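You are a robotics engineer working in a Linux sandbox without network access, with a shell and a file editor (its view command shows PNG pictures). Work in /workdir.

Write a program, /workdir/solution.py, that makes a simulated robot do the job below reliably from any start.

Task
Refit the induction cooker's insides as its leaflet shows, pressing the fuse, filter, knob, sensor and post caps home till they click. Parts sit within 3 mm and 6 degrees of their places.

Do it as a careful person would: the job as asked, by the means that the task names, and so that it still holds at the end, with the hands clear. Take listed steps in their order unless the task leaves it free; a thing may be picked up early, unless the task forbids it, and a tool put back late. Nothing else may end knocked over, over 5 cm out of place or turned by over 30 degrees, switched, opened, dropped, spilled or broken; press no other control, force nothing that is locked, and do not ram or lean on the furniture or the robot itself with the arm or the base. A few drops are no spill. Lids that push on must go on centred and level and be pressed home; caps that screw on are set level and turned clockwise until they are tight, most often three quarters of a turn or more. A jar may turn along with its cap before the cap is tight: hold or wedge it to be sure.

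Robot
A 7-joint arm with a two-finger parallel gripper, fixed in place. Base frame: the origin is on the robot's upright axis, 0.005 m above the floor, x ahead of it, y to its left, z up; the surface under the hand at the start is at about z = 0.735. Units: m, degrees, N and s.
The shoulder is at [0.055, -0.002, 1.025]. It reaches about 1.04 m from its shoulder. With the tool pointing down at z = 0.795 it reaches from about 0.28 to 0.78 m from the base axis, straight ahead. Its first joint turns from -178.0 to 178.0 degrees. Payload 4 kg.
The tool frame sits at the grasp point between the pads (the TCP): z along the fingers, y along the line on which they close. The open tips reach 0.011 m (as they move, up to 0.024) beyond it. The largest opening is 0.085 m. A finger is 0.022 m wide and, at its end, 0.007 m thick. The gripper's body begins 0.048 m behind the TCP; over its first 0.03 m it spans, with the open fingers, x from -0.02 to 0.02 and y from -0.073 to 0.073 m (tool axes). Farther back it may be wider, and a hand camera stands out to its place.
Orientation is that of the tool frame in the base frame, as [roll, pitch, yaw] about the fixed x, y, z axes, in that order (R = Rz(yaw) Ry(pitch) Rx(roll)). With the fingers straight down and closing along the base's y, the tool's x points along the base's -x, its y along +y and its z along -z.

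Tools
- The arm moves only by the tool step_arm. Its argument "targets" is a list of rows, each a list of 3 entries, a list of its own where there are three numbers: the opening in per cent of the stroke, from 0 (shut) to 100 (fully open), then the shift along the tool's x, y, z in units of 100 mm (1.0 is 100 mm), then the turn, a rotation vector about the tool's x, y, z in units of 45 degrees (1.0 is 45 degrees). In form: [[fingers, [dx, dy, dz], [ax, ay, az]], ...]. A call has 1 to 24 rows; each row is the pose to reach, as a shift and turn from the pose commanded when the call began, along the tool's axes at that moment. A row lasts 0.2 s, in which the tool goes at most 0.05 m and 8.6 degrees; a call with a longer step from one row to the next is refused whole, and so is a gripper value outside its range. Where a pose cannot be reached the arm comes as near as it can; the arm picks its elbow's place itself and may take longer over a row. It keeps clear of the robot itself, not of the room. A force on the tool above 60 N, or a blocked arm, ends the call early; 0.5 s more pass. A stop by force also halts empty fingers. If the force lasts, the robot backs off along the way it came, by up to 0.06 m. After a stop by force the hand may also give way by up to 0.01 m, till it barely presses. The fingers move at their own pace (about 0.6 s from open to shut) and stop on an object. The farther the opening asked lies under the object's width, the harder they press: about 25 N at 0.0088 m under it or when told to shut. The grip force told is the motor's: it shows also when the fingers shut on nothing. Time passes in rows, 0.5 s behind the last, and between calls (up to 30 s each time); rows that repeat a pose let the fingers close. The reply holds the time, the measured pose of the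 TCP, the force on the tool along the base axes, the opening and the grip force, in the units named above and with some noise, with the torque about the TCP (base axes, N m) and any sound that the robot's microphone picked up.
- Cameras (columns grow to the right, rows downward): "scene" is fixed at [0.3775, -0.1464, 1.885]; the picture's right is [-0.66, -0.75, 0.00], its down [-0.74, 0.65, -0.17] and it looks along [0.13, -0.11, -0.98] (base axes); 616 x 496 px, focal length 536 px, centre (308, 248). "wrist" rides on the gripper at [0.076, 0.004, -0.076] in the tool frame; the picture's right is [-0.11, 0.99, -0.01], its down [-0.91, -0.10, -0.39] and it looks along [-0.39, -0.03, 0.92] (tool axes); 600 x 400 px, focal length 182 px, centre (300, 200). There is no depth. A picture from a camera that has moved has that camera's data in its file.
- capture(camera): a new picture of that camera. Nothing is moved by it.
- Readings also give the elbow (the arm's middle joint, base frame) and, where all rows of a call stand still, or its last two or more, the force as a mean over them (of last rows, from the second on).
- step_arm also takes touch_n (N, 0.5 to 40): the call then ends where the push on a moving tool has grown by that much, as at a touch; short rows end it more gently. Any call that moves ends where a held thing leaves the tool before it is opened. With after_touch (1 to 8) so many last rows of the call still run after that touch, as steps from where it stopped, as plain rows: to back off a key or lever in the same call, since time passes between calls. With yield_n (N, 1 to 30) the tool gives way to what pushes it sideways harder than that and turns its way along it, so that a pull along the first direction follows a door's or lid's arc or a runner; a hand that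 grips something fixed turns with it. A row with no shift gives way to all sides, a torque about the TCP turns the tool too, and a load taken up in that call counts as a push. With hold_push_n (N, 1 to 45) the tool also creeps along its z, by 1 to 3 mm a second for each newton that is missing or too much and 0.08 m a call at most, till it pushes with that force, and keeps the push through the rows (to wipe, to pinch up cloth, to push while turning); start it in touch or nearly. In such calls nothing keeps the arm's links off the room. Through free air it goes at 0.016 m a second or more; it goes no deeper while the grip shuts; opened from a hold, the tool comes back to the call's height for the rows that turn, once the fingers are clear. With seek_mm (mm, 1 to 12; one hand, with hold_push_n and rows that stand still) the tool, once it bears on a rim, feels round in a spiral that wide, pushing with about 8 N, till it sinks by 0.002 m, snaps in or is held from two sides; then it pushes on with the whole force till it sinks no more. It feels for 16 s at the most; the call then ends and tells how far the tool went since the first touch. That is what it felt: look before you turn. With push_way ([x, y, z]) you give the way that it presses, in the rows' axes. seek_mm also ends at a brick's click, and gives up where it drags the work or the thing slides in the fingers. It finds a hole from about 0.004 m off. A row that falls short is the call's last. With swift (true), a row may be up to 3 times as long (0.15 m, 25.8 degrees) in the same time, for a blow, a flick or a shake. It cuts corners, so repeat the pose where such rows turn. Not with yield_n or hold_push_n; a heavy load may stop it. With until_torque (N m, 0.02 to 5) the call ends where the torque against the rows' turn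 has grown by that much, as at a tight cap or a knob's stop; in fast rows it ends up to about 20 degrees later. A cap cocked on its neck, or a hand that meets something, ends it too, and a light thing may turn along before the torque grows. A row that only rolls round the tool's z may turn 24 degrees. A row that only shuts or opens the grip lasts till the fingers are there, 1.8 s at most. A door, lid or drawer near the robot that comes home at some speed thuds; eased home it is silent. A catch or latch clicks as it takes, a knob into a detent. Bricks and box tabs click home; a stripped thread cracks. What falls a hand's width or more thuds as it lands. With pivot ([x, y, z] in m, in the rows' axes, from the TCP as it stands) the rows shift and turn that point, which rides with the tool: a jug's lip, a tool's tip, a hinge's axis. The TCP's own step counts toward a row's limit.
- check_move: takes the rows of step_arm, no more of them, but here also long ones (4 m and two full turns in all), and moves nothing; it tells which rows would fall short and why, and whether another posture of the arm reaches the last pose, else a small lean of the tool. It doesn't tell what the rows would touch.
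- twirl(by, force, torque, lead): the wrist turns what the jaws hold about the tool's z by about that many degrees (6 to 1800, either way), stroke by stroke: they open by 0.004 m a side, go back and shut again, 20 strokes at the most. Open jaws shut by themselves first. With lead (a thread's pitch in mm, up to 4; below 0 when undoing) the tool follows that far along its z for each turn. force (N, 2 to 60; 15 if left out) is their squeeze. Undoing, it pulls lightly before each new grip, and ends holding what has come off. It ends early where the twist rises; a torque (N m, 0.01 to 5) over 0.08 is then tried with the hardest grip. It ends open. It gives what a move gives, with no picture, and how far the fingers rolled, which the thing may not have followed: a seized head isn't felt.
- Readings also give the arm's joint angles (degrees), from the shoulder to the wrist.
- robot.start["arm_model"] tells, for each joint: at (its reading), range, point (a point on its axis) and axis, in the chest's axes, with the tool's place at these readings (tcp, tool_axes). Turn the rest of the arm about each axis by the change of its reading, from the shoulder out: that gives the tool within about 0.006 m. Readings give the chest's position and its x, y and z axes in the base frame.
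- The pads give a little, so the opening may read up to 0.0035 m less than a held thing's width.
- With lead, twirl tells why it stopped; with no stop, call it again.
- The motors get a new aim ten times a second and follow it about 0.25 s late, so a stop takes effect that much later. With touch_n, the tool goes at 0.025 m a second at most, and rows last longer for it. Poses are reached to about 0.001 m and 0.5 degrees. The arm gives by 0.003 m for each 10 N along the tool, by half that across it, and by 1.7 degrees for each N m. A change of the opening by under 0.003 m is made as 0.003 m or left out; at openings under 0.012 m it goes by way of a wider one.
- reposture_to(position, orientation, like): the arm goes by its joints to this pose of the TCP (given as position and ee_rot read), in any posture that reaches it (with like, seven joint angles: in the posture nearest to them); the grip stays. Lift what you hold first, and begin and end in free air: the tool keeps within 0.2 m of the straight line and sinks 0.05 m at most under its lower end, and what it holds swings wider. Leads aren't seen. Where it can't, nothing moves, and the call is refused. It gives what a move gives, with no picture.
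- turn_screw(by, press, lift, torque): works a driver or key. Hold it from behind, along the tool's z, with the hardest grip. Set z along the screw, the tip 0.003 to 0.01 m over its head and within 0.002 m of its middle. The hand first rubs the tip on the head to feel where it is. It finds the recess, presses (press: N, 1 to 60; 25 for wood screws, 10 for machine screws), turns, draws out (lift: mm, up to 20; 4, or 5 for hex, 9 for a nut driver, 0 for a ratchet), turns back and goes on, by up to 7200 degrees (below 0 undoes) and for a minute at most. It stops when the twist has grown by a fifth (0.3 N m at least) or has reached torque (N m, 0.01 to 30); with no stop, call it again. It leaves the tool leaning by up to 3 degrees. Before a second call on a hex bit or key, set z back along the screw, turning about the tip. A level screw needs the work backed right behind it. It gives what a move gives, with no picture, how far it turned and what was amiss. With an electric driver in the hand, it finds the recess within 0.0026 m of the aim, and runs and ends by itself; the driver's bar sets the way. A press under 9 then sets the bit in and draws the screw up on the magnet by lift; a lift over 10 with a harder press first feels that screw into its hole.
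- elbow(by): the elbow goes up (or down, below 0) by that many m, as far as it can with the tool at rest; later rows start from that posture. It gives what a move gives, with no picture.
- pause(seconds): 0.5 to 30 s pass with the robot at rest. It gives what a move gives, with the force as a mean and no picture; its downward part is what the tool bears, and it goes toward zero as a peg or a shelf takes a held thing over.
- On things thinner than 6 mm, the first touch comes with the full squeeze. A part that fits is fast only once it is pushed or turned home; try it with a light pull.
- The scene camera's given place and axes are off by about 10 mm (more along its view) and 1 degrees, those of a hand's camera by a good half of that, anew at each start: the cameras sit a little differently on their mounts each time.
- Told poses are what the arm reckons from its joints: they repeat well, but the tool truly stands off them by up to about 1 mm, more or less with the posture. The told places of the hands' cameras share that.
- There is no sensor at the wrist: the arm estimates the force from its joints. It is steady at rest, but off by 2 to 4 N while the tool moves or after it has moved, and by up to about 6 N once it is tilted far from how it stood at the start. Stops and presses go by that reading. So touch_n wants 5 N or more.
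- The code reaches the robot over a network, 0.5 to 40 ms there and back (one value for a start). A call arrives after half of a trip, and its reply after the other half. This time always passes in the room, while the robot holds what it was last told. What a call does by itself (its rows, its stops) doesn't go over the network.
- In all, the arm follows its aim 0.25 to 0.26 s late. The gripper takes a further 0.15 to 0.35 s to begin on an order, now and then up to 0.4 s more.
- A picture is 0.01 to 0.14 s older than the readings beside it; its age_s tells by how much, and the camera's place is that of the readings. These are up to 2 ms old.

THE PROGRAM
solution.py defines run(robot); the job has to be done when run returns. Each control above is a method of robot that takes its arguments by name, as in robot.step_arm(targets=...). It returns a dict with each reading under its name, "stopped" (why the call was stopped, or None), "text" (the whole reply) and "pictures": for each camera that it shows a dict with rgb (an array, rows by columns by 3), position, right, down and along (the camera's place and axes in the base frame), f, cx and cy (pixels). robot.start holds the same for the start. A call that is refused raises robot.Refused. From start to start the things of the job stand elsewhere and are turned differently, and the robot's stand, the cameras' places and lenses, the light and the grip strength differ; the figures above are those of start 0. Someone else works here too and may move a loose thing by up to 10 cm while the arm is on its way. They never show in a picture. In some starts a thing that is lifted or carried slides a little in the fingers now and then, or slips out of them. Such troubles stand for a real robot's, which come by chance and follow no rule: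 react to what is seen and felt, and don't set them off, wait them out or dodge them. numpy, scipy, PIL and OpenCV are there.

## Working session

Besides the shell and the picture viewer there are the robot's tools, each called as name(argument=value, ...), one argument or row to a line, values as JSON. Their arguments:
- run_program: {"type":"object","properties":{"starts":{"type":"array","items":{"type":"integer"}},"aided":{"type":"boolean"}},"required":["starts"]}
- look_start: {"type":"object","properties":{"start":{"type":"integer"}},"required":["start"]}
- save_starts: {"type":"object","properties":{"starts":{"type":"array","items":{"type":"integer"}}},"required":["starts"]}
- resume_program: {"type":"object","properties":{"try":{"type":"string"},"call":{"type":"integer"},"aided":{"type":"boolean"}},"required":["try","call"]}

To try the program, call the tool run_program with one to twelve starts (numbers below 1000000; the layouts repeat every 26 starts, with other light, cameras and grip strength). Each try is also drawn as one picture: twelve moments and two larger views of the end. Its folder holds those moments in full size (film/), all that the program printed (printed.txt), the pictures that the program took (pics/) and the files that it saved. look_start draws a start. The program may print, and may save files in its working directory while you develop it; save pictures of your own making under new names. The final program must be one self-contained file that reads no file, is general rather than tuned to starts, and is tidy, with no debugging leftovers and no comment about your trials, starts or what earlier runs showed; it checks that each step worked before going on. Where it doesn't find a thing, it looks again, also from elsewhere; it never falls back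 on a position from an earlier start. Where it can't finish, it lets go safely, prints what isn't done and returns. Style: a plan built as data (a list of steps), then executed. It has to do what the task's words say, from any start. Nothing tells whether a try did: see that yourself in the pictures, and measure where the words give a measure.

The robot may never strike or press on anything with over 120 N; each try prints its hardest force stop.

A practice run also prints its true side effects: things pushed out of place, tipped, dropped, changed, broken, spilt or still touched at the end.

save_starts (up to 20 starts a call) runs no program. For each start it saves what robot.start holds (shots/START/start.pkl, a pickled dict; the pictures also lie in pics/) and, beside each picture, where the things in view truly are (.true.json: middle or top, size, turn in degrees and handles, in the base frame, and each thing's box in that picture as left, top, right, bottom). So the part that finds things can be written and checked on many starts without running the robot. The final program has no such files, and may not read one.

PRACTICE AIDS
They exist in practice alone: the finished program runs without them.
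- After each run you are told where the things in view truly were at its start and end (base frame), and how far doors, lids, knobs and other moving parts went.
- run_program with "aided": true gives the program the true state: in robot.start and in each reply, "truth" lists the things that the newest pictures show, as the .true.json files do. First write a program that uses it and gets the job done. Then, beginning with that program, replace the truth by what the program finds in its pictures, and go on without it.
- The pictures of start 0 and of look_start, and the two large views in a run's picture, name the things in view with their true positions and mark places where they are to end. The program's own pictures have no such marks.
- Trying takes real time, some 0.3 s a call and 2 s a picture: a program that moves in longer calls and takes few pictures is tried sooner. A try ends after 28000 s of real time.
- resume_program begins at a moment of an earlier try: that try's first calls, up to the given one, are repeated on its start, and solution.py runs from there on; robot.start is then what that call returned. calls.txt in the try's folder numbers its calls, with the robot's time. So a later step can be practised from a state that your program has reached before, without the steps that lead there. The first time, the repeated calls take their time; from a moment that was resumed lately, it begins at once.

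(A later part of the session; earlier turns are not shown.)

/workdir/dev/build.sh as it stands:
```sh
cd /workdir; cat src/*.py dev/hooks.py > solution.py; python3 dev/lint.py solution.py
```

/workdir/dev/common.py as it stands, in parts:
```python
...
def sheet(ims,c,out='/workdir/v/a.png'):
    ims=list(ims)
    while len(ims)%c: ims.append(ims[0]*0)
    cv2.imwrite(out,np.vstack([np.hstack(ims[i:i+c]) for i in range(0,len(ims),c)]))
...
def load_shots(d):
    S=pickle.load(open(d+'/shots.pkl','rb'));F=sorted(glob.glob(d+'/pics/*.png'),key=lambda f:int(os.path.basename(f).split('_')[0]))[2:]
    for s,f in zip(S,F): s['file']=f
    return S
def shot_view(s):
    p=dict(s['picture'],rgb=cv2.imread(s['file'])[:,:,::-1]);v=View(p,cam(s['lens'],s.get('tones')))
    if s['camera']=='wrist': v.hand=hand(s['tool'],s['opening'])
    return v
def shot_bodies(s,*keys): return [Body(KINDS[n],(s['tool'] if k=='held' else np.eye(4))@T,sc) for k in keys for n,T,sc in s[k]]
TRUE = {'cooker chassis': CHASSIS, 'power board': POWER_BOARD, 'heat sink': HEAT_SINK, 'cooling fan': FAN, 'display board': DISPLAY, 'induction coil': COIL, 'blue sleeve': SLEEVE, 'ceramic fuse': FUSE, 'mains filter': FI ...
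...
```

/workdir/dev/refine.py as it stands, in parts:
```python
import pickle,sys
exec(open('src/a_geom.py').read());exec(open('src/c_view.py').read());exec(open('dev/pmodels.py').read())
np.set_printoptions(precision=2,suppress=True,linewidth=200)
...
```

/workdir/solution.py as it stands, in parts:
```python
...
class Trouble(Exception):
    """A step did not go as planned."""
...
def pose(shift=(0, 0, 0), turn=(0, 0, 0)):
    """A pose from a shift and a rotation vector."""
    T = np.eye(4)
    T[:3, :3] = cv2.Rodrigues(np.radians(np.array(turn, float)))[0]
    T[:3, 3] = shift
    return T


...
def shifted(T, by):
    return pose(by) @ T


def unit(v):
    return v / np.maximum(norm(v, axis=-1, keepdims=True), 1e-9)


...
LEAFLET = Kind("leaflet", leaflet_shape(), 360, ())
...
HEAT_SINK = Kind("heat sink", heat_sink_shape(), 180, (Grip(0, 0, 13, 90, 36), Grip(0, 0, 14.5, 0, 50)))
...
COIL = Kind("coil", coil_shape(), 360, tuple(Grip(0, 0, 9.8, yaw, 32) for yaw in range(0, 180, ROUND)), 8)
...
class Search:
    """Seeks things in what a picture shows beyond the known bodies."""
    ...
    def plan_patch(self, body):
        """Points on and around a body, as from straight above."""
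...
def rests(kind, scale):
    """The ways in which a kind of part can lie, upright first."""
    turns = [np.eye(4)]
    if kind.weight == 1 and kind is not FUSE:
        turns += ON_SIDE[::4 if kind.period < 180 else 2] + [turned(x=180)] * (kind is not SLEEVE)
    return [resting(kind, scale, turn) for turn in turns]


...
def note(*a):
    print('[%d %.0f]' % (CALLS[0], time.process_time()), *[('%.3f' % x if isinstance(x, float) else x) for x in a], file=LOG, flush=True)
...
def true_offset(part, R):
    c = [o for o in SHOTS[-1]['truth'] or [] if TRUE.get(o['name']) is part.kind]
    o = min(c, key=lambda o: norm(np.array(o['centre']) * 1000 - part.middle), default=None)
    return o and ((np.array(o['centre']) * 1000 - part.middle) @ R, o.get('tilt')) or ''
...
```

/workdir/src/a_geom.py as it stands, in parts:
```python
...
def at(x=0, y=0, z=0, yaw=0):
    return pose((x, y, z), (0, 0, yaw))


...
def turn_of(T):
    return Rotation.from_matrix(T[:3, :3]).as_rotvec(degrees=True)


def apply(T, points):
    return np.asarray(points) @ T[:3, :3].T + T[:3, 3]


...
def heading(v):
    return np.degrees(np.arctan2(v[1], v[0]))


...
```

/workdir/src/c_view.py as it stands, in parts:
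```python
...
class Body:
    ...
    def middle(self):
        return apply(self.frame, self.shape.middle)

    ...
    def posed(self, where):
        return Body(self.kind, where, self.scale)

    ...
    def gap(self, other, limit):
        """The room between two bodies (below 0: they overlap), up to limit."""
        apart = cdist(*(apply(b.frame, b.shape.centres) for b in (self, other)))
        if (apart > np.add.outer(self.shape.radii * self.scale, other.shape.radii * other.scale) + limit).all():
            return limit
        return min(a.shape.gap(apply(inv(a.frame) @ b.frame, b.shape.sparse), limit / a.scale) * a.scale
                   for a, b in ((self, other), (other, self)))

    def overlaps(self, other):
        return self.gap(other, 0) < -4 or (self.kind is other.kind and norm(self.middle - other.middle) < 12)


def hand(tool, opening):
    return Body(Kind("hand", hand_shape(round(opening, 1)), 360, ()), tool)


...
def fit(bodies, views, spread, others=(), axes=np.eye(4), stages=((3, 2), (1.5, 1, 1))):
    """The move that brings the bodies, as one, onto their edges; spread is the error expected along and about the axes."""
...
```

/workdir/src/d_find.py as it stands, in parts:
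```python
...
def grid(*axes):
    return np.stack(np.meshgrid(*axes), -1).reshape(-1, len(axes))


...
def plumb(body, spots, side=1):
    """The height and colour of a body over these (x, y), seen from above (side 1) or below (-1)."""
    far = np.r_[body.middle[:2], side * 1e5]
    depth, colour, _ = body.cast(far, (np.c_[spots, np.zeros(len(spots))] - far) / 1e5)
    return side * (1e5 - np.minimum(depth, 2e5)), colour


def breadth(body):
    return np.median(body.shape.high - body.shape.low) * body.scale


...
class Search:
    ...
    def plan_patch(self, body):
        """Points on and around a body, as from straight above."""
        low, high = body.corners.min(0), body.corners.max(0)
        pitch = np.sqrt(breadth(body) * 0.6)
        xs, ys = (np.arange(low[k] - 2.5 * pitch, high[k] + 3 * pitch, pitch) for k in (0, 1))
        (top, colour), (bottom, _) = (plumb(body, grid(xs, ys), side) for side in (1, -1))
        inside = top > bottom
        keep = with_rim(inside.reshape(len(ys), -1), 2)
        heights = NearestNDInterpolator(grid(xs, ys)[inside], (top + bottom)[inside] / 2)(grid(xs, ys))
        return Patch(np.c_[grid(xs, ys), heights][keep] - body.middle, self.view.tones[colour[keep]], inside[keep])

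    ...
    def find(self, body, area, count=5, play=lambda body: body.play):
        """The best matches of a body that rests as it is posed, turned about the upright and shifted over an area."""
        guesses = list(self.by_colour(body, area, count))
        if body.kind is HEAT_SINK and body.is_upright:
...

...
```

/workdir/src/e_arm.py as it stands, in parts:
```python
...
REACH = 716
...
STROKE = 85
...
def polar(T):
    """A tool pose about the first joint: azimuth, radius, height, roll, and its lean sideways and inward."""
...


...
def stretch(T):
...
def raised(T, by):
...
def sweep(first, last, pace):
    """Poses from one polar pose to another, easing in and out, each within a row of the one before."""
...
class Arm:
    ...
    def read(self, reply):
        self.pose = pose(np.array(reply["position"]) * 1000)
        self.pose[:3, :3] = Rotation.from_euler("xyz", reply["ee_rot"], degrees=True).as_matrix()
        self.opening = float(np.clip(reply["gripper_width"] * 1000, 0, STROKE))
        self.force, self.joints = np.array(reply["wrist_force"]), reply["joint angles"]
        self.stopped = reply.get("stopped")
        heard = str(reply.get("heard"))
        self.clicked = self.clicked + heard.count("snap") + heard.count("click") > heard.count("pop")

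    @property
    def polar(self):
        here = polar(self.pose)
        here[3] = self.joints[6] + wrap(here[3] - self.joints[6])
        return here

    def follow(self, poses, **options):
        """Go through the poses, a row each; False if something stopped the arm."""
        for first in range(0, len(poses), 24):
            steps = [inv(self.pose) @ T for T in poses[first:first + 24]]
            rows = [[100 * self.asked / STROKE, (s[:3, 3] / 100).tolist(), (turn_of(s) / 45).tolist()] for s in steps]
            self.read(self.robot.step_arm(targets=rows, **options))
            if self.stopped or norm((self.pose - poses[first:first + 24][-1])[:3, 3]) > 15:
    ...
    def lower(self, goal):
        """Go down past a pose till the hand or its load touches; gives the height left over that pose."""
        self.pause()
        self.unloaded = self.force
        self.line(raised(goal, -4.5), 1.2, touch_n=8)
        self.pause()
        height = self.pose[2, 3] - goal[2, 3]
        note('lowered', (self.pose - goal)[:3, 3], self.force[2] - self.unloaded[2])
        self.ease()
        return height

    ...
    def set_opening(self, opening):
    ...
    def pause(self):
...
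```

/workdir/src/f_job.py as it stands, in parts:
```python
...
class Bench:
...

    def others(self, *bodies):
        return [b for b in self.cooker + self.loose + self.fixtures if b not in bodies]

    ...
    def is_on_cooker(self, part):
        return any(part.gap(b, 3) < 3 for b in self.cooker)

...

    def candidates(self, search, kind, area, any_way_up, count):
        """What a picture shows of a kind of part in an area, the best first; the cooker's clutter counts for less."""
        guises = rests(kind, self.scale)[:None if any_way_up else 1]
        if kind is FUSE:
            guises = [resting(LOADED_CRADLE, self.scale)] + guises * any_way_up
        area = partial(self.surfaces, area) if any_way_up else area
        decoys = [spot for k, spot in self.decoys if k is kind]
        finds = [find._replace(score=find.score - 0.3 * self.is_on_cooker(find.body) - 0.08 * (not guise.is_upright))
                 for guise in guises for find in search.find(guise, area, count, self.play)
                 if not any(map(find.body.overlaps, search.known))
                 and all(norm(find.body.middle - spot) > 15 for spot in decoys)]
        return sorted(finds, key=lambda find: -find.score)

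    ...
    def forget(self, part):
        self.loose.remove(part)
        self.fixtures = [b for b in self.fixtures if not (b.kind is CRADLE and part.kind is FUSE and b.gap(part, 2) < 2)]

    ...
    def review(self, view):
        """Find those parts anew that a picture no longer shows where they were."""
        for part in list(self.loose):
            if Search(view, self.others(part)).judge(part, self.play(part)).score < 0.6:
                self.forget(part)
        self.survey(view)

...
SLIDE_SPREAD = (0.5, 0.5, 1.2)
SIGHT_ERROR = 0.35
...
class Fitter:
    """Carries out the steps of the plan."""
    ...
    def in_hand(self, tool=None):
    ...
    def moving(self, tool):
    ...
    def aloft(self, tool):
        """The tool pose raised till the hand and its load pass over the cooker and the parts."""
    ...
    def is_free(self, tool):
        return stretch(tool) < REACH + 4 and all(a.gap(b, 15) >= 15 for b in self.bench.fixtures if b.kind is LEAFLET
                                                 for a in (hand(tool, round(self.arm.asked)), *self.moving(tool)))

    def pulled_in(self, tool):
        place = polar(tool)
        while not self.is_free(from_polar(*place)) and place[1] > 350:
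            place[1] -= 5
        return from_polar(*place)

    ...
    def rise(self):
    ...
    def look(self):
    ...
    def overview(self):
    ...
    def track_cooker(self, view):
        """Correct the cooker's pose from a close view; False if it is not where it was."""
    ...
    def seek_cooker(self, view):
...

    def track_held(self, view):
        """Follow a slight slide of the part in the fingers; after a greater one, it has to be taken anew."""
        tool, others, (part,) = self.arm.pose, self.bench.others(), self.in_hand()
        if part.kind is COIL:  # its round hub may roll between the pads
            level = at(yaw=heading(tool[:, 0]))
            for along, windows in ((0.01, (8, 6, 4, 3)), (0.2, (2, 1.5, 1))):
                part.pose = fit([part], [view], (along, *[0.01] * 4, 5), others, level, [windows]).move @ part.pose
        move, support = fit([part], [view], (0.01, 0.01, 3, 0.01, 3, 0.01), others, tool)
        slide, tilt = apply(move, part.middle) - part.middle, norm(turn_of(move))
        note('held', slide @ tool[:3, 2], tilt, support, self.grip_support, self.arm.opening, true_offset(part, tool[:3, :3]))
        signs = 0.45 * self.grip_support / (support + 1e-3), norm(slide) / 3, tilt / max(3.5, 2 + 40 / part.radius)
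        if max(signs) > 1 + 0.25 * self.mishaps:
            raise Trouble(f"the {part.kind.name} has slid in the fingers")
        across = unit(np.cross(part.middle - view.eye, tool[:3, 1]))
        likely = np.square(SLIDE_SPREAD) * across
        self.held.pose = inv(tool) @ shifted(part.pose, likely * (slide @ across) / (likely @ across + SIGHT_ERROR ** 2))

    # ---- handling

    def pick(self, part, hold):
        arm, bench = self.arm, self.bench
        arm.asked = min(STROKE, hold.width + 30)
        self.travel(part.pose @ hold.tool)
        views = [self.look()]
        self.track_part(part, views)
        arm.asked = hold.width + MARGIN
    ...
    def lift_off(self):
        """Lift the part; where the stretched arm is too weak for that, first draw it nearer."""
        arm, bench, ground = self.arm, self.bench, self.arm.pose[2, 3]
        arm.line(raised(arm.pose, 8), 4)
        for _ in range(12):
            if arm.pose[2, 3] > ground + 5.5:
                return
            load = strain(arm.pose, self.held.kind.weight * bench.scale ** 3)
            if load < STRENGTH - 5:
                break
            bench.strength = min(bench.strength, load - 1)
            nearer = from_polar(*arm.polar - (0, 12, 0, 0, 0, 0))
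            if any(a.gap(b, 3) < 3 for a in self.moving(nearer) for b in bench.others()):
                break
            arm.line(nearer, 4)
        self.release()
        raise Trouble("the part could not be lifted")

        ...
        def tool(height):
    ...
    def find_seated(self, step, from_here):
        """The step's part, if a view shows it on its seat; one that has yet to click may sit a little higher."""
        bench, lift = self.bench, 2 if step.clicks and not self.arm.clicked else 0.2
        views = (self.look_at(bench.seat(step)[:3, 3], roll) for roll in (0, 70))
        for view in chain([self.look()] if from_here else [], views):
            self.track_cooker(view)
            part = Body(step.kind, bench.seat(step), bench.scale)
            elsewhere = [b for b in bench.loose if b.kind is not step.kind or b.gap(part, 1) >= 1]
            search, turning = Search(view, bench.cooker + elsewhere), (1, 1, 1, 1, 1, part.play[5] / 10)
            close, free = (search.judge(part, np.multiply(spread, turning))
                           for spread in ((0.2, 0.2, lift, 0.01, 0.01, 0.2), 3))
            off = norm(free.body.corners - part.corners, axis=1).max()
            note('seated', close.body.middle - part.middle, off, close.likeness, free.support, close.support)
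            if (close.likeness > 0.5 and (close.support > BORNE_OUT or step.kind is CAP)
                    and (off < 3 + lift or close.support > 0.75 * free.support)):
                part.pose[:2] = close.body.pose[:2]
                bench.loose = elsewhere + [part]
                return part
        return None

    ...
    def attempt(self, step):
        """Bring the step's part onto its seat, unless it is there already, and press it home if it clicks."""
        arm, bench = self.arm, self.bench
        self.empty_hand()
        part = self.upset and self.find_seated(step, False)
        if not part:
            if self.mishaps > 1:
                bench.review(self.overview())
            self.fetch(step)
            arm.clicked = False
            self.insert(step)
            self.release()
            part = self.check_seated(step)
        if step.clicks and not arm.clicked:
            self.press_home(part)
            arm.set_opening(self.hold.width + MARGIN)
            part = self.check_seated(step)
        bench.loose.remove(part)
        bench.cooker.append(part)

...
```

```bash
cd /workdir && echo "--- 6"; tail -22 runs/018_start6/log.txt | grep -v "^    " | cut -c1-150; echo "--- 4"; awk '/===== coil/{c=1} /===== heat sensor/{c=0} c' runs/018_start4/log.txt | cut -c1-150 | head -22; echo "--- 15"; head -8 runs/018_start15/log.txt; echo "--- 1";  awk '/===== fuse/{c=1} /===== filter/{c=0} c' runs/018_start1/log.txt | cut -c1-170 | grep -v "cooker\|pressed" | head -60
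```

```text
--- 6
  File "solution.py", line 1641, in attempt
  File "solution.py", line 1523, in fetch
  File "solution.py", line 1401, in inspect
  File "solution.py", line 1093, in candidates
  File "solution.py", line 773, in find
  File "solution.py", line 740, in by_colour
  File "solution.py", line 703, in likeness
cv2.error: OpenCV(4.12.0) /io/opencv/modules/imgproc/src/imgwarp.cpp:1703: error: (-215:Assertion failed) !_map1.empty() in function 'remap'


--- 4
[387 63] ===== coil
[392 63] inspect [0.9  0.78 0.43] [-0.85  2.23 -0.33] [0.05 0.02 1.  ]
[392 64] inspect [0.9  0.78 0.43] [-0.85  2.23 -0.33] [0.05 0.02 1.  ]
[392 64] TROUBLE the coil is not where it was seen
[434 70] survey coil [0.84 0.38] [ 334.36 -681.35  738.14] [0.04 0.01 1.  ]
[438 71] inspect [0.81 0.77 0.34] [-11.42  -7.12   3.51] [-0.07 -0.05  1.  ]
[438 72] inspect [0.82 0.78 0.34] [-1.77  1.69 -0.34] [-0.01  0.03  1.  ]
[438 72] TROUBLE the coil is not where it was seen
[482 83] survey coil [0.78 0.4 ] [ 317.63 -690.45  739.8 ] [ 0.   -0.01  1.  ]
[486 83] inspect [0.67 0.73 0.25] [10.5  27.93 -1.28] [-0.06  0.05  1.  ]
[486 85] inspect [0.72 0.74 0.29] [0.83 5.16 0.89] [ 0.02 -0.09  1.  ]
[486 85] TROUBLE the coil is not where it was seen
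[522 91] survey coil [0.79 0.53] [ 331.06 -666.4   740.22] [-0.01  0.    1.  ]
[526 93] inspect [0.68 0.73 0.25] [-8.37  4.26 -2.23] [-0.02  0.04  1.  ]
[526 93] TROUBLE the coil is not where it was seen
[570 106] TROUBLE the coil was not found
[574 107] survey coil [0.86 0.46] [ 309.75 -672.26  737.9 ] [-0.03 -0.01  1.  ]
[577 107] inspect [0.97 0.81 0.46] [-0.74  2.59  0.58] [ 0.04 -0.04  1.  ]
[577 108] inspect [0.97 0.81 0.46] [-0.74  2.59  0.58] [ 0.04 -0.04  1.  ]
[577 109] hold 40.150 1 ((np.float64(33.69539081580282), 18), array([-68.73, 720.39, 764.39,   2.69,  -2.21, -18.2 ]))
[581 109] track [ 308.77 -669.95  739.63] 0.472
[584 109] track [ 308.69 -669.96  739.9 ] 0.439
--- 15
[3 5] rough [0.83 0.6 ] [ 432.35 -552.59  771.5 ] 1.050
[3 9] leaflet [0.66 0.44] [ 579.07 -808.24  875.71] 1.040
[21 13] calibration [-3.18 -0.55 -0.64 -0.48 -0.72 -0.26] [ 426.36 -538.95  748.39] [  -0.11   -0.05 -150.41] 1.049 0.654
[24 14] scene lens [ 9.35 -0.14 -3.92 -0.13 -0.84 -0.38]
[24 18] leaflet [0.67 0.44] [ 574.52 -791.48  884.1 ] 1.040
[24 20] survey power board [0.82 0.72] [ 659.82 -421.45  765.77] [-0.01 -0.    1.  ]
[24 27] survey display board [0.84 0.85] [ 447.53 -246.46  761.42] [-0.  0.  1.]
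[24 28] survey fan [0.75 0.7 ] [ 716.96 -291.66  757.74] [-0. -0.  1.]
--- 1
[135 46] ===== fuse
[140 46] inspect [1.47 0.82 0.65] [ 0.16  0.2  -4.53] [-0. -0.  1.]
[140 49] hold 87.502 14 ((np.float64(10.381650569235084), 0), array([-89.28, 515.47, 774.65,  11.43,   0.  ,  -0.  ]))
[143 49] track [  66.35 -515.38  754.02] 0.711
[146 49] track [  66.36 -515.45  754.02] 0.753
[149 49] track [  66.32 -515.51  754.02] 0.657
[150 49] width 10.400 10.382
[155 49]    >> step_arm {} stopped in row 14: the held thing left the tool; the commanded pose is now the measured one {}
[155 49] TROUBLE the arm was stopped on its way (stopped in row 14: the held thing left the tool; the commanded pose is now the measured one)
[159 50] seated [-0.35 -0.14  1.98] 2.024 0.074 0.550 0.504
[162 50] seated [ 0.02  0.33 -1.48] 2.498 0.253 0.536 0.333
[165 50] inspect [1.55 0.8  0.75] [ -8.   -23.26  -1.2 ] [0. 0. 1.]
[165 52] hold 73.922 14 ((np.float64(10.381650569235084), 0), array([-69.67, 627.16, 765.6 , -29.18,   0.  ,   0.  ]))
[169 52] track [ 277.91 -588.33  744.97] 0.716
[172 52] track [ 277.82 -588.21  744.97] 0.640
[175 52] track [ 277.84 -587.9   744.97] 0.597
[176 52] width 10.400 10.382
[181 53]    >> step_arm {} stopped in row 6: the held thing left the tool; the commanded pose is now the measured one {}
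[181 53] TROUBLE the arm was stopped on its way (stopped in row 6: the held thing left the tool; the commanded pose is now the measured one)
[185 53] seated [-0.29 -0.19  1.04] 3.557 0.099 0.593 0.498
[188 53] seated [0.04 0.56 0.47] 3.554 0.249 0.543 0.431
[193 61] survey fuse [0.7  0.58] [ 451.8  -747.17  744.97] [-0. -0.  1.]
[197 61] inspect [1.2  0.74 0.47] [ 4.79  7.29 -0.  ] [0. 0. 1.]
[197 61] hold inf 14 False
[200 67] hold inf 24 False
[200 67] hold inf 24 False
[200 72] hold inf 24 False
[200 72] hold inf 24 False
[200 72] hold inf 24 False
[200 72] hold inf 24 False
[200 72] hold inf 24 False
[200 72] TROUBLE the hand cannot get at the fuse
[204 72] seated [-0.39 -0.31  0.46] 2.159 0.101 0.571 0.501
[207 72] seated [ 0.02  0.51 -0.16] 2.980 0.275 0.541 0.446
[212 80] survey fuse [0.61 0.54] [ 457.47 -761.26  744.97] [ 0. -0.  1.]
[216 80] inspect [0.82 0.53 0.29] [18.27  3.49 -0.  ] [0. 0. 1.]
[216 82] inspect [0.83 0.51 0.32] [114.28 -90.33   0.  ] [ 0. -0.  1.]
[216 82] TROUBLE the fuse is not where it was seen
[220 82] seated [-0.43 -0.33  0.13] 3.010 0.126 0.595 0.503
[223 82] seated [0.1  0.53 0.24] 2.445 0.253 0.540 0.457
[228 90] survey fuse [0.6  0.56] [ 796.84 -500.81  744.97] [-0. -0.  1.]
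[232 91] inspect [0.16 0.12 0.04] [ 0.59 21.64  0.  ] [ 0. -0.  1.]
[232 92] inspect [0.45 0.34 0.1 ] [-138.04   -3.48    0.  ] [-0.  0.  1.]
[232 92] TROUBLE the fuse is not where it was seen
[236 92] seated [-0.32 -0.3   0.54] 3.440 0.122 0.567 0.508
[239 92] seated [ 0.09  0.47 -0.  ] 2.298 0.245 0.529 0.441
[244 101] survey fuse [0.59 0.56] [ 817.98 -524.42  744.97] [-0. -0.  1.]
[248 101] inspect [0.34 0.   0.34] [18.06  6.75 -0.  ] [-0.  0.  1.]
[248 102] inspect [0.37 0.1  0.27] [-155.37  -13.42    4.53] [-0. -0.  1.]
[248 102] TROUBLE the fuse is not where it was seen
[252 102] seated [-0.3  -0.26  0.28] 3.573 0.064 0.592 0.486
[255 103] seated [0.11 0.53 0.51] 2.607 0.278 0.531 0.453
[260 111] survey fuse [0.6  0.51] [ 467.3  -785.43  744.97] [-0. -0.  1.]
[264 111] inspect [0.8  0.51 0.29] [ 7.57 30.34  0.  ] [-0.  0.  1.]
[264 112] inspect [0.86 0.53 0.33] [106.34 -59.24  -0.  ] [0. 0. 1.]
[264 112] hold inf 14 False
[267 117] hold inf 24 False
[267 117] hold inf 24 False
[267 123] hold inf 24 False
[267 123] hold inf 24 False
```

```bash
cd /workdir && export OMP_NUM_THREADS=1; awk '/===== fuse/{c=1} /===== filter/{c=0} c' runs/018_start1/log.txt | cut -c1-170 | grep -v "cooker\|pressed\|seated\|hold inf" | sed -n 36,46p; grep -h "seek cooker" runs/018_start15/log.txt; grep -n "cooker" runs/018_start15/log.txt | head -5; python3 - <<'E'
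exec(open('/workdir/dev/common.py').read())
S=load_shots('runs/018_start1')
for s in S:
    if 180<s['call']<300: print(s['call'],s['camera'][0],[(o['centre'],o['yaw']) for o in s['truth'] if 'ceramic' in o['name']],end='; ')
ims=[]
for c in (193,197,216,264):
    s=min(S,key=lambda s:abs(s['call']-c));im=cv2.imread(s['file']);ims.append(cv2.resize(im[::-1,::-1] if s['camera']=='wrist' else im,(750,540),interpolation=cv2.INTER_CUBIC))
sheet(ims,2)
E
```

```text
[267 123] TROUBLE the hand cannot get at the fuse
[279 130] survey fuse [0.81 0.58] [ 352.79 -523.73  753.19] [ 0.14 -0.16  0.98]
[282 130] inspect [1.2  0.75 0.74] [0.24 0.18 0.69] [-0.05 -0.01  1.  ]
[282 134] hold 135.067 14 ((np.float64(10.381650569235084), 24), array([-60.58, 602.34, 777.09,  45.59, -14.42,  15.22]))
[286 134] track [ 353.37 -523.96  754.6 ] 0.738
[289 134] track [ 352.85 -523.78  754.03] 0.748
[292 134] track [ 352.65 -523.73  753.87] 0.646
[293 134] width 10.400 10.382
[300 134] held -0.015 0.334 0.710 0.586 10.400 (array([ 0.48, -0.15, -0.95]), 7)
[303 134] held 0.362 0.618 0.595 0.586 10.400 (array([ 0.06, -0.52, -0.4 ]), 8)
[306 134]    >> step_arm {'touch_n': 8} stopped in row 10:  {}
[47 40] seek cooker [0.24 0.15] [-16.59  11.32  -0.  ]
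[50 40] seek cooker [0.81 0.62] [-29.29  -6.94  -0.  ]
28:[47 39] cooker [ 0.12 -0.99 -0.05] 0.264 0.134
29:[47 40] seek cooker [0.24 0.15] [-16.59  11.32  -0.  ]
30:[50 40] seek cooker [0.81 0.62] [-29.29  -6.94  -0.  ]
32:[54 40] cooker [-0.06 -0.09  0.11] -0.045 0.565
34:[57 41] cooker [-0.2  -0.12 -0.16] 0.005 0.719
185 w [([0.353, -0.523, 0.754], 164.0)]; 188 w [([0.353, -0.523, 0.754], 164.0)]; 191 s [([0.353, -0.523, 0.754], 164.0)]; 193 s [([0.353, -0.523, 0.754], 164.0)]; 197 w [([0.353, -0.523, 0.754], 164.0)]; 200 s [([0.353, -0.523, 0.754], 164.0)]; 204 w [([0.353, -0.523, 0.754], 164.0)]; 207 w [([0.353, -0.523, 0.754], 164.0)]; 210 s [([0.353, -0.523, 0.754], 164.0)]; 212 s [([0.353, -0.523, 0.754], 164.0)]; 216 w [([0.353, -0.523, 0.754], 164.0)]; 220 w [([0.353, -0.523, 0.754], 164.0)]; 223 w [([0.353, -0.523, 0.754], 164.0)]; 226 s [([0.353, -0.523, 0.754], 164.0)]; 228 s [([0.353, -0.523, 0.754], 164.0)]; 232 w [([0.353, -0.523, 0.754], 164.0)]; 236 w [([0.353, -0.523, 0.754], 164.0)]; 239 w [([0.353, -0.523, 0.754], 164.0)]; 242 s [([0.353, -0.523, 0.754], 164.0)]; 244 s [([0.353, -0.523, 0.754], 164.0)]; 248 w [([0.353, -0.523, 0.754], 164.0)]; 252 w [([0.353, -0.523, 0.754], 164.0)]; 255 w [([0.353, -0.523, 0.754], 164.0)]; 258 s [([0.353, -0.523, 0.754], 164.0)]; 260 s [([0.353, -0.523, 0.754], 164.0)]; 264 w [([0.353, -0.523, 0.754], 164.0)]; 267 s [([0.353, -0.523, 0.754], 164.0)]; 271 w [([0.353, -0.523, 0.754], 164.0)]; 274 w [([0.353, -0.523, 0.754], 164.0)]; 277 s [([0.353, -0.523, 0.754], 164.0)]; 279 s [([0.353, -0.523, 0.754], 164.0)]; 282 w [([0.353, -0.523, 0.754], 164.0)]; 286 w [([0.353, -0.523, 0.754], 164.0)]; 289 w [([0.353, -0.523, 0.754], 164.0)]; 292 w [([0.353, -0.523, 0.754], 164.0)]; 295 w [([0.352, -0.524, 0.754], 164.0)]; 
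```

View /workdir/v/a.png

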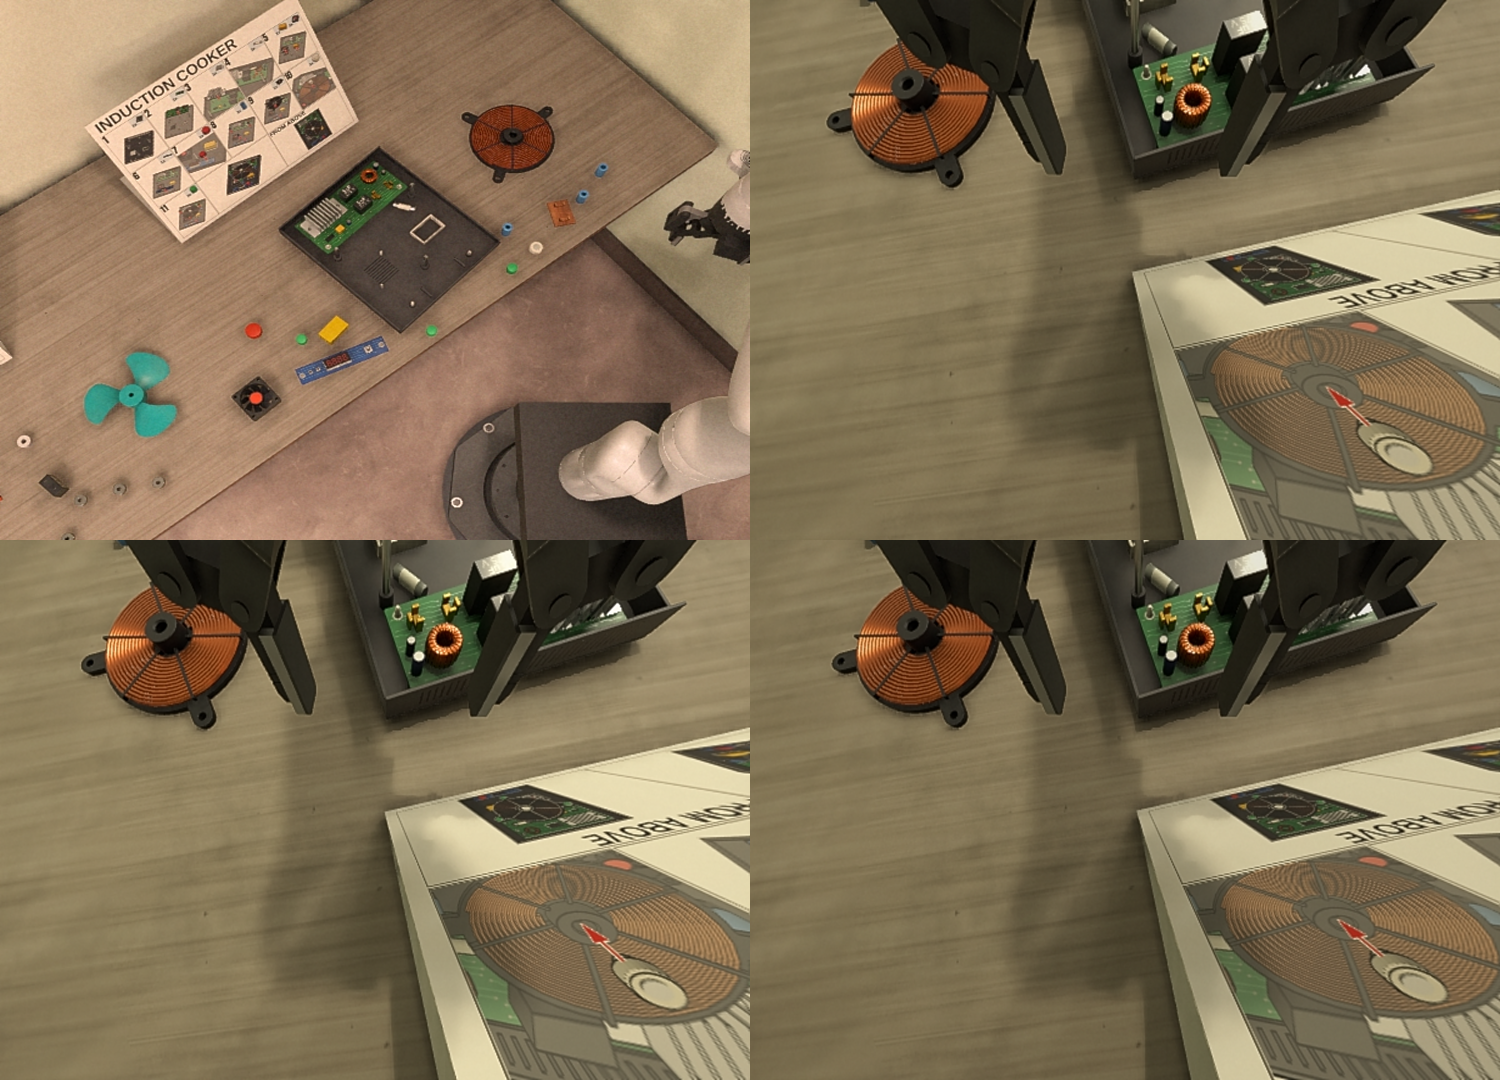

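```bash
cd /workdir; export OMP_NUM_THREADS=1; sed -n 738,741p solution.py; grep -B14 Traceback runs/018_start6/log.txt | cut -c1-150; python3 - <<'E'
exec(open('/workdir/dev/common.py').read())
for s in load_shots('runs/018_start15'):
    if 20<s['call']<52: print(s['call'],s['camera'][0],s['tool'][:3,3].round(),[(o['centre'],o['yaw']) for o in s['truth'] if 'chassis' in o['name']])
for g in rests(HEAT_SINK,1.037):
    print(g.pose[2,:3],len(Search(shot_view(s)).plan_patch(g).points))
E
```

```text
        places = np.c_[np.repeat(spots, len(turns), 0), np.tile(turns, len(spots))]
        places = [self.climb(patch, place, steps)
                  for place in peaks(places, self.likeness(patch, places), 2.5 * step, period, 4 * count)]
        best = put(body, places[self.likeness(patch, np.array(places)).argmax()])
[93 39] held -0.067 3.346 0.409 0.850 37.100 (array([0.28, 0.12, 4.82]), 0)
[93 39] cooker [-0.   -0.36 -0.09] 0.006 0.604
[96 39]    >> step_arm {'touch_n': 8} stopped in row 16:  {}
[97 39] lowered [ 0.07 -0.12  5.41] 1.300
[98 39] rubbed [ 0.67 -0.92  5.41] [-0.9  0.7 13.1]
[102 39] held 0.096 3.371 0.382 0.850 37.100 (array([-0.26, -0.38,  4.56]), 0)
[102 39] TROUBLE the heat sink has slid in the fingers
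[107 45] aside [-70.87 518.92 767.5   -4.13   0.01   0.09] [-0.  0.  1.]
[112 45]    >> step_arm {'touch_n': 8} stopped in row 18:  {}
[113 45] lowered [ 0.23 -0.44  5.  ] 1.500
[119 45] cooker [-0.29  0.24 -0.02] -0.011 0.622
[119 45] seated [ 0.52 -0.62 -0.02] 5.378 0.096 0.165 0.143
[122 46] cooker [ 0.1  -0.02 -0.15] -0.029 0.657
[122 46] seated [ 0.38 -0.57  0.02] 5.978 0.238 0.161 0.127
[125 47] Traceback (most recent call last):
21 w [ 432. -543.  871.] [([0.426, -0.539, 0.78], -151.0)]
24 s [ -52. -310. 1080.] [([0.426, -0.539, 0.78], -151.0)]
29 w [ 623. -396.  838.] [([0.397, -0.546, 0.78], -150.0)]
33 w [ 644. -406.  846.] [([0.397, -0.546, 0.78], -150.0)]
36 w [ 644. -406.  816.] [([0.397, -0.546, 0.78], -150.0)]
39 w [ 644. -406.  789.] [([0.397, -0.546, 0.78], -150.0)]
42 w [ 644. -406.  789.] [([0.397, -0.546, 0.78], -150.0)]
47 w [ 452. -608.  866.] [([0.397, -0.546, 0.78], -150.0)]
50 s [ -52. -310. 1079.] [([0.397, -0.546, 0.78], -150.0)]
[0. 0. 1.] 240
[-1.  0.  0.] 96
[0. 1. 0.] 0
[ 0.  0. -1.] 240
```

```bash
cd /workdir && export OMP_NUM_THREADS=1; cat > dev/t10.py <<'E'
exec(open('/workdir/dev/common.py').read())
import re
n=0
for d in sorted(glob.glob('runs/01[678]_start*'))[int(sys.argv[1])::2]:
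    L=open(d+'/log.txt').read();calls={int(c):float(b) for c,b in re.findall(r'\[(\d+) \d+\] held \S+ \S+ \S+ (\S+)',L)}
    for s in load_shots(d):
        if s['call'] not in calls: continue
        v=shot_view(s);B=shot_bodies(s,'held','loose','cooker','fixtures');p=B[0];tool=s['tool'];base=calls[s['call']]
        o=min([o for o in s['truth'] or [] if TRUE.get(o['name']) is p.kind],key=lambda o:norm(np.array(o['centre'])*1000-p.middle));c=np.array(o['centre'])*1000
        axes=at(yaw=heading(tool[:,1])-90);R=[]
        for drop in (0,3,6,9):
            q=p.posed(raised(p.pose,-drop));m,su=fit([q],[v],(.01,.01,2,.01,3,.01),B[1:],axes);R.append((su,apply(m,q.middle)[2]-p.middle[2],norm(turn_of(m))))
        R=np.array(R);k=np.argmax(R[:,0]-[0,.0,.0,.0]);n+=1;tz=(c-p.middle)[2]
        if abs(R[k,1]-tz)>1.8 or abs(tz)>2 or R[k,2]>3.5 or R[k,0]<.6*base: print(d[5:],s['call'],p.kind.name,'true %.1f'%tz,'base %.2f'%base,'first',R[0],'best',R[k])
print(n)
E
python3 dev/t10.py 0 > /tmp/a & python3 dev/t10.py 1; wait; cat /tmp/a
```

```text
016_start24 114 power board true 0.1 base 0.60 first [0.33 0.1  1.21] best [0.33 0.1  1.21]
016_start24 180 fuse true -1.1 base 0.56 first [ 0.53 -2.15  7.77] best [ 0.53 -2.77  7.42]
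016_start24 219 filter true 1.4 base 0.62 first [ 0.4  -1.81  1.56] best [ 0.4  -2.24  2.09]
017_start1 343 sleeve true 1.9 base 0.44 first [ 0.4  -0.04  1.16] best [ 0.4  -0.04  1.16]
017_start3 50 power board true 0.1 base 0.55 first [ 0.31 -0.06  0.81] best [ 0.32 -0.07  0.83]
017_start6 116 fuse true -1.6 base 0.56 first [ 0.57 -3.87  6.46] best [ 0.58 -4.05  6.43]
017_start6 167 filter true -2.9 base 0.55 first [ 0.53 -3.85  0.32] best [ 0.53 -3.85  0.32]
017_start6 245 fan true -6.3 base 0.69 first [ 0.15 -1.51  0.23] best [ 0.72 -7.03  0.1 ]
017_start6 954 post cap true -0.6 base 0.46 first [0.41 0.06 4.86] best [0.41 0.06 4.86]
017_start6 988 post cap true 1.1 base 0.50 first [ 0.48 -0.7   0.91] best [ 0.48 -0.72  0.97]
017_start6 991 post cap true 1.0 base 0.50 first [0.38 1.51 3.8 ] best [0.38 1.51 3.8 ]
017_start6 1124 post cap true 0.1 base 0.47 first [0.41 0.5  5.69] best [0.41 0.5  5.69]
017_start6 1182 post cap true 0.1 base 0.48 first [0.38 1.15 6.17] best [0.38 1.15 6.17]
017_start8 183 filter true 0.0 base 0.43 first [ 0.38 -1.04  5.56] best [ 0.39 -1.1   5.87]
018_start13 381 sleeve true 0.2 base 0.38 first [0.33 0.65 1.97] best [ 0.33 -1.14  6.68]
018_start13 489 post cap true 0.2 base 0.37 first [ 0.45 -0.17  0.61] best [ 0.45 -0.47  5.13]
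018_start15 239 display board true -3.4 base 0.79 first [ 0.66 -2.93  0.81] best [ 0.66 -2.93  0.81]
018_start15 273 knob true 1.2 base 0.72 first [ 0.61 -0.63  0.18] best [ 0.61 -0.63  0.18]
018_start4 51 power board true -0.1 base 0.54 first [ 0.3  -0.94  1.76] best [ 0.3  -0.95  1.77]
018_start4 378 sleeve true -0.7 base 0.45 first [ 0.36 -0.48  2.3 ] best [ 0.38 -2.48  4.93]
018_start4 670 post cap true 2.1 base 0.32 first [0.57 0.2  0.63] best [0.57 0.19 0.63]
018_start9 158 filter true 0.9 base 0.53 first [ 0.49 -1.21  0.9 ] best [ 0.49 -1.22  0.89]
330
016_start10 138 fuse true -0.7 base 0.49 first [0.39 3.81 0.51] best [0.39 3.81 0.51]
016_start10 429 coil true -0.2 base 0.47 first [ 0.23 -2.1   1.79] best [  0.24 -11.5    0.32]
016_start10 462 coil true 0.5 base 0.48 first [0.26 0.18 0.16] best [0.26 0.18 0.16]
016_start10 465 coil true -0.2 base 0.48 first [0.25 0.09 0.  ] best [0.25 0.09 0.  ]
016_start10 472 coil true -0.2 base 0.48 first [0.24 0.25 0.35] best [0.24 0.25 0.35]
016_start10 479 coil true -0.3 base 0.48 first [ 0.24 -0.12  0.63] best [ 0.24 -0.12  0.63]
016_start10 486 coil true -0.2 base 0.48 first [ 0.24 -0.59  0.35] best [ 0.24 -0.59  0.35]
016_start10 652 post cap true -0.2 base 0.37 first [0.4  2.51 0.6 ] best [0.4  2.51 0.6 ]
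016_start2 449 coil true 0.5 base 0.55 first [ 0.22 -1.89  1.24] best [ 0.25 -9.85  0.23]
016_start5 267 knob true 1.5 base 0.60 first [ 0.65 -0.61  2.64] best [ 0.65 -0.61  2.64]
016_start5 270 knob true 1.3 base 0.60 first [ 0.68 -2.01  1.85] best [ 0.69 -2.46  2.28]
016_start5 419 coil true 2.7 base 0.48 first [0.37 2.95 1.86] best [0.37 2.95 1.86]
017_start0 410 coil true 1.0 base 0.53 first [0.4  0.23 0.37] best [ 0.42 -1.82  2.41]
017_start13 48 power board true -1.8 base 0.42 first [ 0.38 -0.87  4.41] best [ 0.38 -0.88  4.41]
017_start7 46 power board true 0.1 base 0.56 first [0.33 0.68 0.35] best [0.33 0.68 0.35]
017_start7 49 power board true 0.2 base 0.56 first [0.28 0.32 0.29] best [0.28 0.32 0.29]
017_start7 149 fuse true -0.8 base 0.51 first [ 0.47 -0.08  3.95] best [ 0.48 -0.65  4.04]
018_start1 47 power board true -8.2 base 0.58 first [ 0.22 -1.34  0.1 ] best [ 0.52 -8.37  0.06]
018_start16 407 sleeve true 0.2 base 0.47 first [0.4  0.42 1.86] best [ 0.4  -2.81  8.21]
018_start16 563 post cap true 2.1 base 0.40 first [0.45 1.15 1.07] best [0.45 1.15 1.07]
018_start6 84 heat sink true -4.7 base 0.85 first [0.42 0.14 3.12] best [ 0.79 -5.03  0.73]
018_start6 93 heat sink true -4.8 base 0.85 first [0.41 0.07 3.35] best [ 0.85 -5.04  0.51]
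018_start6 102 heat sink true -4.6 base 0.85 first [ 0.38 -0.1   3.37] best [ 0.77 -5.19  0.42]
286
```

```bash
cd /workdir && export OMP_NUM_THREADS=1; cat > dev/ed.py <<'E'
class Ed:
    def __init__(s,p): s.p='/workdir/'+p; s.s=open(s.p).read()
    def __enter__(s): return s
    def __exit__(s,t,*a):
        if t is None: open(s.p,'w').write(s.s)
    def rep(s,a,b):
        assert a in s.s,a
        s.s=s.s.replace(a,b)
    def sub(s,a,b,new):
        i=s.s.index(a);j=s.s.index(b,i);s.s=s.s[:i]+new+s.s[j:]
E
python3 - <<'E'
exec(open('dev/ed.py').read())
with Ed('src/c_view.py') as e:
    e.rep('''    def overlaps(self, other):''','''    def is_near(self, other, distance):
        return self.gap(other, distance + 1) < distance

    def overlaps(self, other):''')
with Ed('src/d_find.py') as e:
    e.rep('''        pitch = np.sqrt(breadth(body) * 0.6)
        xs, ys = (np.arange(low[k] - 2.5 * pitch, high[k] + 3 * pitch, pitch) for k in (0, 1))
        (top, colour), (bottom, _) = (plumb(body, grid(xs, ys), side) for side in (1, -1))
        inside = top > bottom
''','''        for pitch in (np.sqrt(breadth(body) * 0.6), 1.8):
            xs, ys = (np.arange(low[k] - 2.5 * pitch, high[k] + 3 * pitch, pitch) for k in (0, 1))
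            (top, colour), (bottom, _) = (plumb(body, grid(xs, ys), side) for side in (1, -1))
            inside = top > bottom
            if inside.mean() > 0.1:
                break
''')
with Ed('src/e_arm.py') as e:
    e.rep("raised(goal, -4.5)","raised(goal, -6.5)")
with Ed('src/f_job.py') as e:
    e.rep("any(part.gap(b, 3) < 3 for b in self.cooker)","any(part.is_near(b, 3) for b in self.cooker)")
    e.rep("b.gap(part, 2) < 2","b.is_near(part, 2)")
    e.rep("any(a.gap(b, 3) < 3 for","any(a.is_near(b, 3) for")
    e.rep("or b.gap(part, 1) >= 1]","or not b.is_near(part, 1)]")
    e.sub("        return stretch(tool) < REACH + 4 and all(","    def pulled_in(",'''        bodies, leaflets = (hand(tool, round(self.arm.asked)), *self.moving(tool)), self.bench.leaflets
        return stretch(tool) < REACH + 4 and not any(a.is_near(b, 15) for a in bodies for b in leaflets)

''')
    e.rep('''    def others(self''','''    @property
    def leaflets(self):
        return [b for b in self.fixtures if b.kind is LEAFLET]

    def others(self''')
    e.rep('''    def candidates(self''','''    def doubt(self, part):
        """How much better than usual a picture has to show a part at this pose: clutter and print deceive."""
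        return (0.08 * (not part.is_upright) + 0.3 * self.is_on_cooker(part)
                + 0.5 * any(part.is_near(b, 12) for b in self.leaflets))

    def candidates(self''')
    e.rep("in an area, the best first; the cooker's clutter counts for less.","in an area, the best first.")
    e.rep("find.score - 0.3 * self.is_on_cooker(find.body) - 0.08 * (not guise.is_upright))","find.score - self.doubt(find.body))")
    e.rep('''        """Find those parts anew that a picture no longer shows where they were."""
        for part in list(self.loose):''','''        """Find those parts anew that a picture no longer shows where they were; the latest is left to a close look."""
        for part in self.loose[:-1]:''')
    e.rep('''                bench.review(self.overview())
''','''                if not self.track_cooker(view := self.overview()):
                    self.seek_cooker(view)
                bench.review(view)
''')
    e.sub("    def track_held(","    # ---- handling",'''    def track_held(self, view):
        """Follow the part as it slides in the fingers; if it hangs askew, it has to be taken anew."""
        tool, others, (part,) = self.arm.pose, self.bench.others(), self.in_hand()
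        level = at(yaw=heading(tool[:, 1]) - 90)
        if part.kind is COIL:  # its round hub may roll between the pads
            for along, windows in ((0.01, (8, 6, 4, 3)), (0.2, (2, 1.5, 1))):
                part.pose = fit([part], [view], (along, *[0.01] * 4, 5), others, level, [windows]).move @ part.pose
        move, support = None, -1
        for sunk in (at(z=-depth) for depth in (0, 3, 6, 9)):
            trial = fit([part.posed(sunk @ part.pose)], [view], (0.01, 0.01, 2.5, 0.01, 3, 0.01), others, level)
            if trial.support > 1.35 * support:
                move, support = trial.move @ sunk, trial.support
        slide, tilt = apply(move, part.middle) - part.middle, norm(turn_of(move))
        note('held', slide[2], tilt, support, self.grip_support, self.arm.opening, true_offset(part, level[:3, :3]))
        leeway = 1 + 0.2 * self.mishaps
        if leeway * support < 0.45 * self.grip_support or tilt > leeway * (2.5 + 130 / part.radius):
            raise Trouble(f"the {part.kind.name} has slid in the fingers")
        if norm(slide) < 2.5:  # one view cannot tell a slight shift downward from one along the pads
            across = unit(np.cross(part.middle - view.eye, tool[:3, 1]))
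            likely = np.square(SLIDE_SPREAD) * across
            slide = likely * (slide @ across) / (likely @ across + SIGHT_ERROR ** 2)
        self.held.pose = inv(tool) @ shifted(part.pose, slide)

''')
open('dev/drop.py','w').write('''

# ---- development: let parts fall on the way to their seats
import random
_travel, _insert, _carry = Fitter.travel, Fitter.insert, Fitter.carry_out
ARMED = [False, False]
def _c(self, step):
    random.seed(int(self.bench.table * 1000) + len(self.bench.cooker)); ARMED[0] = random.random() < DROP.get(step.kind.name, 0); return _carry(self, step)
def _i(self, step): ARMED[1] = ARMED[0]; ARMED[0] = False; return _insert(self, step)
def _t(self, goal):
    if not ARMED[1]: return _travel(self, goal)
    ARMED[1] = False; self.rise(); arm = self.arm
    poses = [self.aloft(T) for T in sweep(arm.polar, polar(self.pulled_in(self.aloft(goal))), 25)]
    poses = poses[:max(2, int(len(poses) * random.uniform(0.15, 1.0)))]
    if len(poses) > 20: arm.follow(poses[:-20]); poses = poses[-20:]
    steps = [inv(arm.pose) @ T for T in poses]
    rows = [[100 * (self.hold.width + 5) / STROKE * (k >= len(steps) - 4), (s[:3, 3] / 100).tolist(), (turn_of(s) / 45).tolist()] for k, s in enumerate(steps)]
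    arm.read(self.robot.step_arm(targets=rows)); arm.pause(); arm.set_opening(0)
    raise Trouble('DROPPED ' + self.held.kind.name)
Fitter.travel, Fitter.insert, Fitter.carry_out = _t, _i, _c
''')
E
sh dev/build.sh; cat dev/drop.py >> solution.py; echo "DROP = {'heat sink':.4,'fuse':.3,'filter':.4,'fan':.4,'display board':.4,'knob':.4,'sleeve':.25,'coil':.4,'heat sensor':.5,'post cap':.3,'power board':.4}" >> solution.py
```

```text
unused ['NAMES']
no such attr set() unused attr {'__getattr__'}
```

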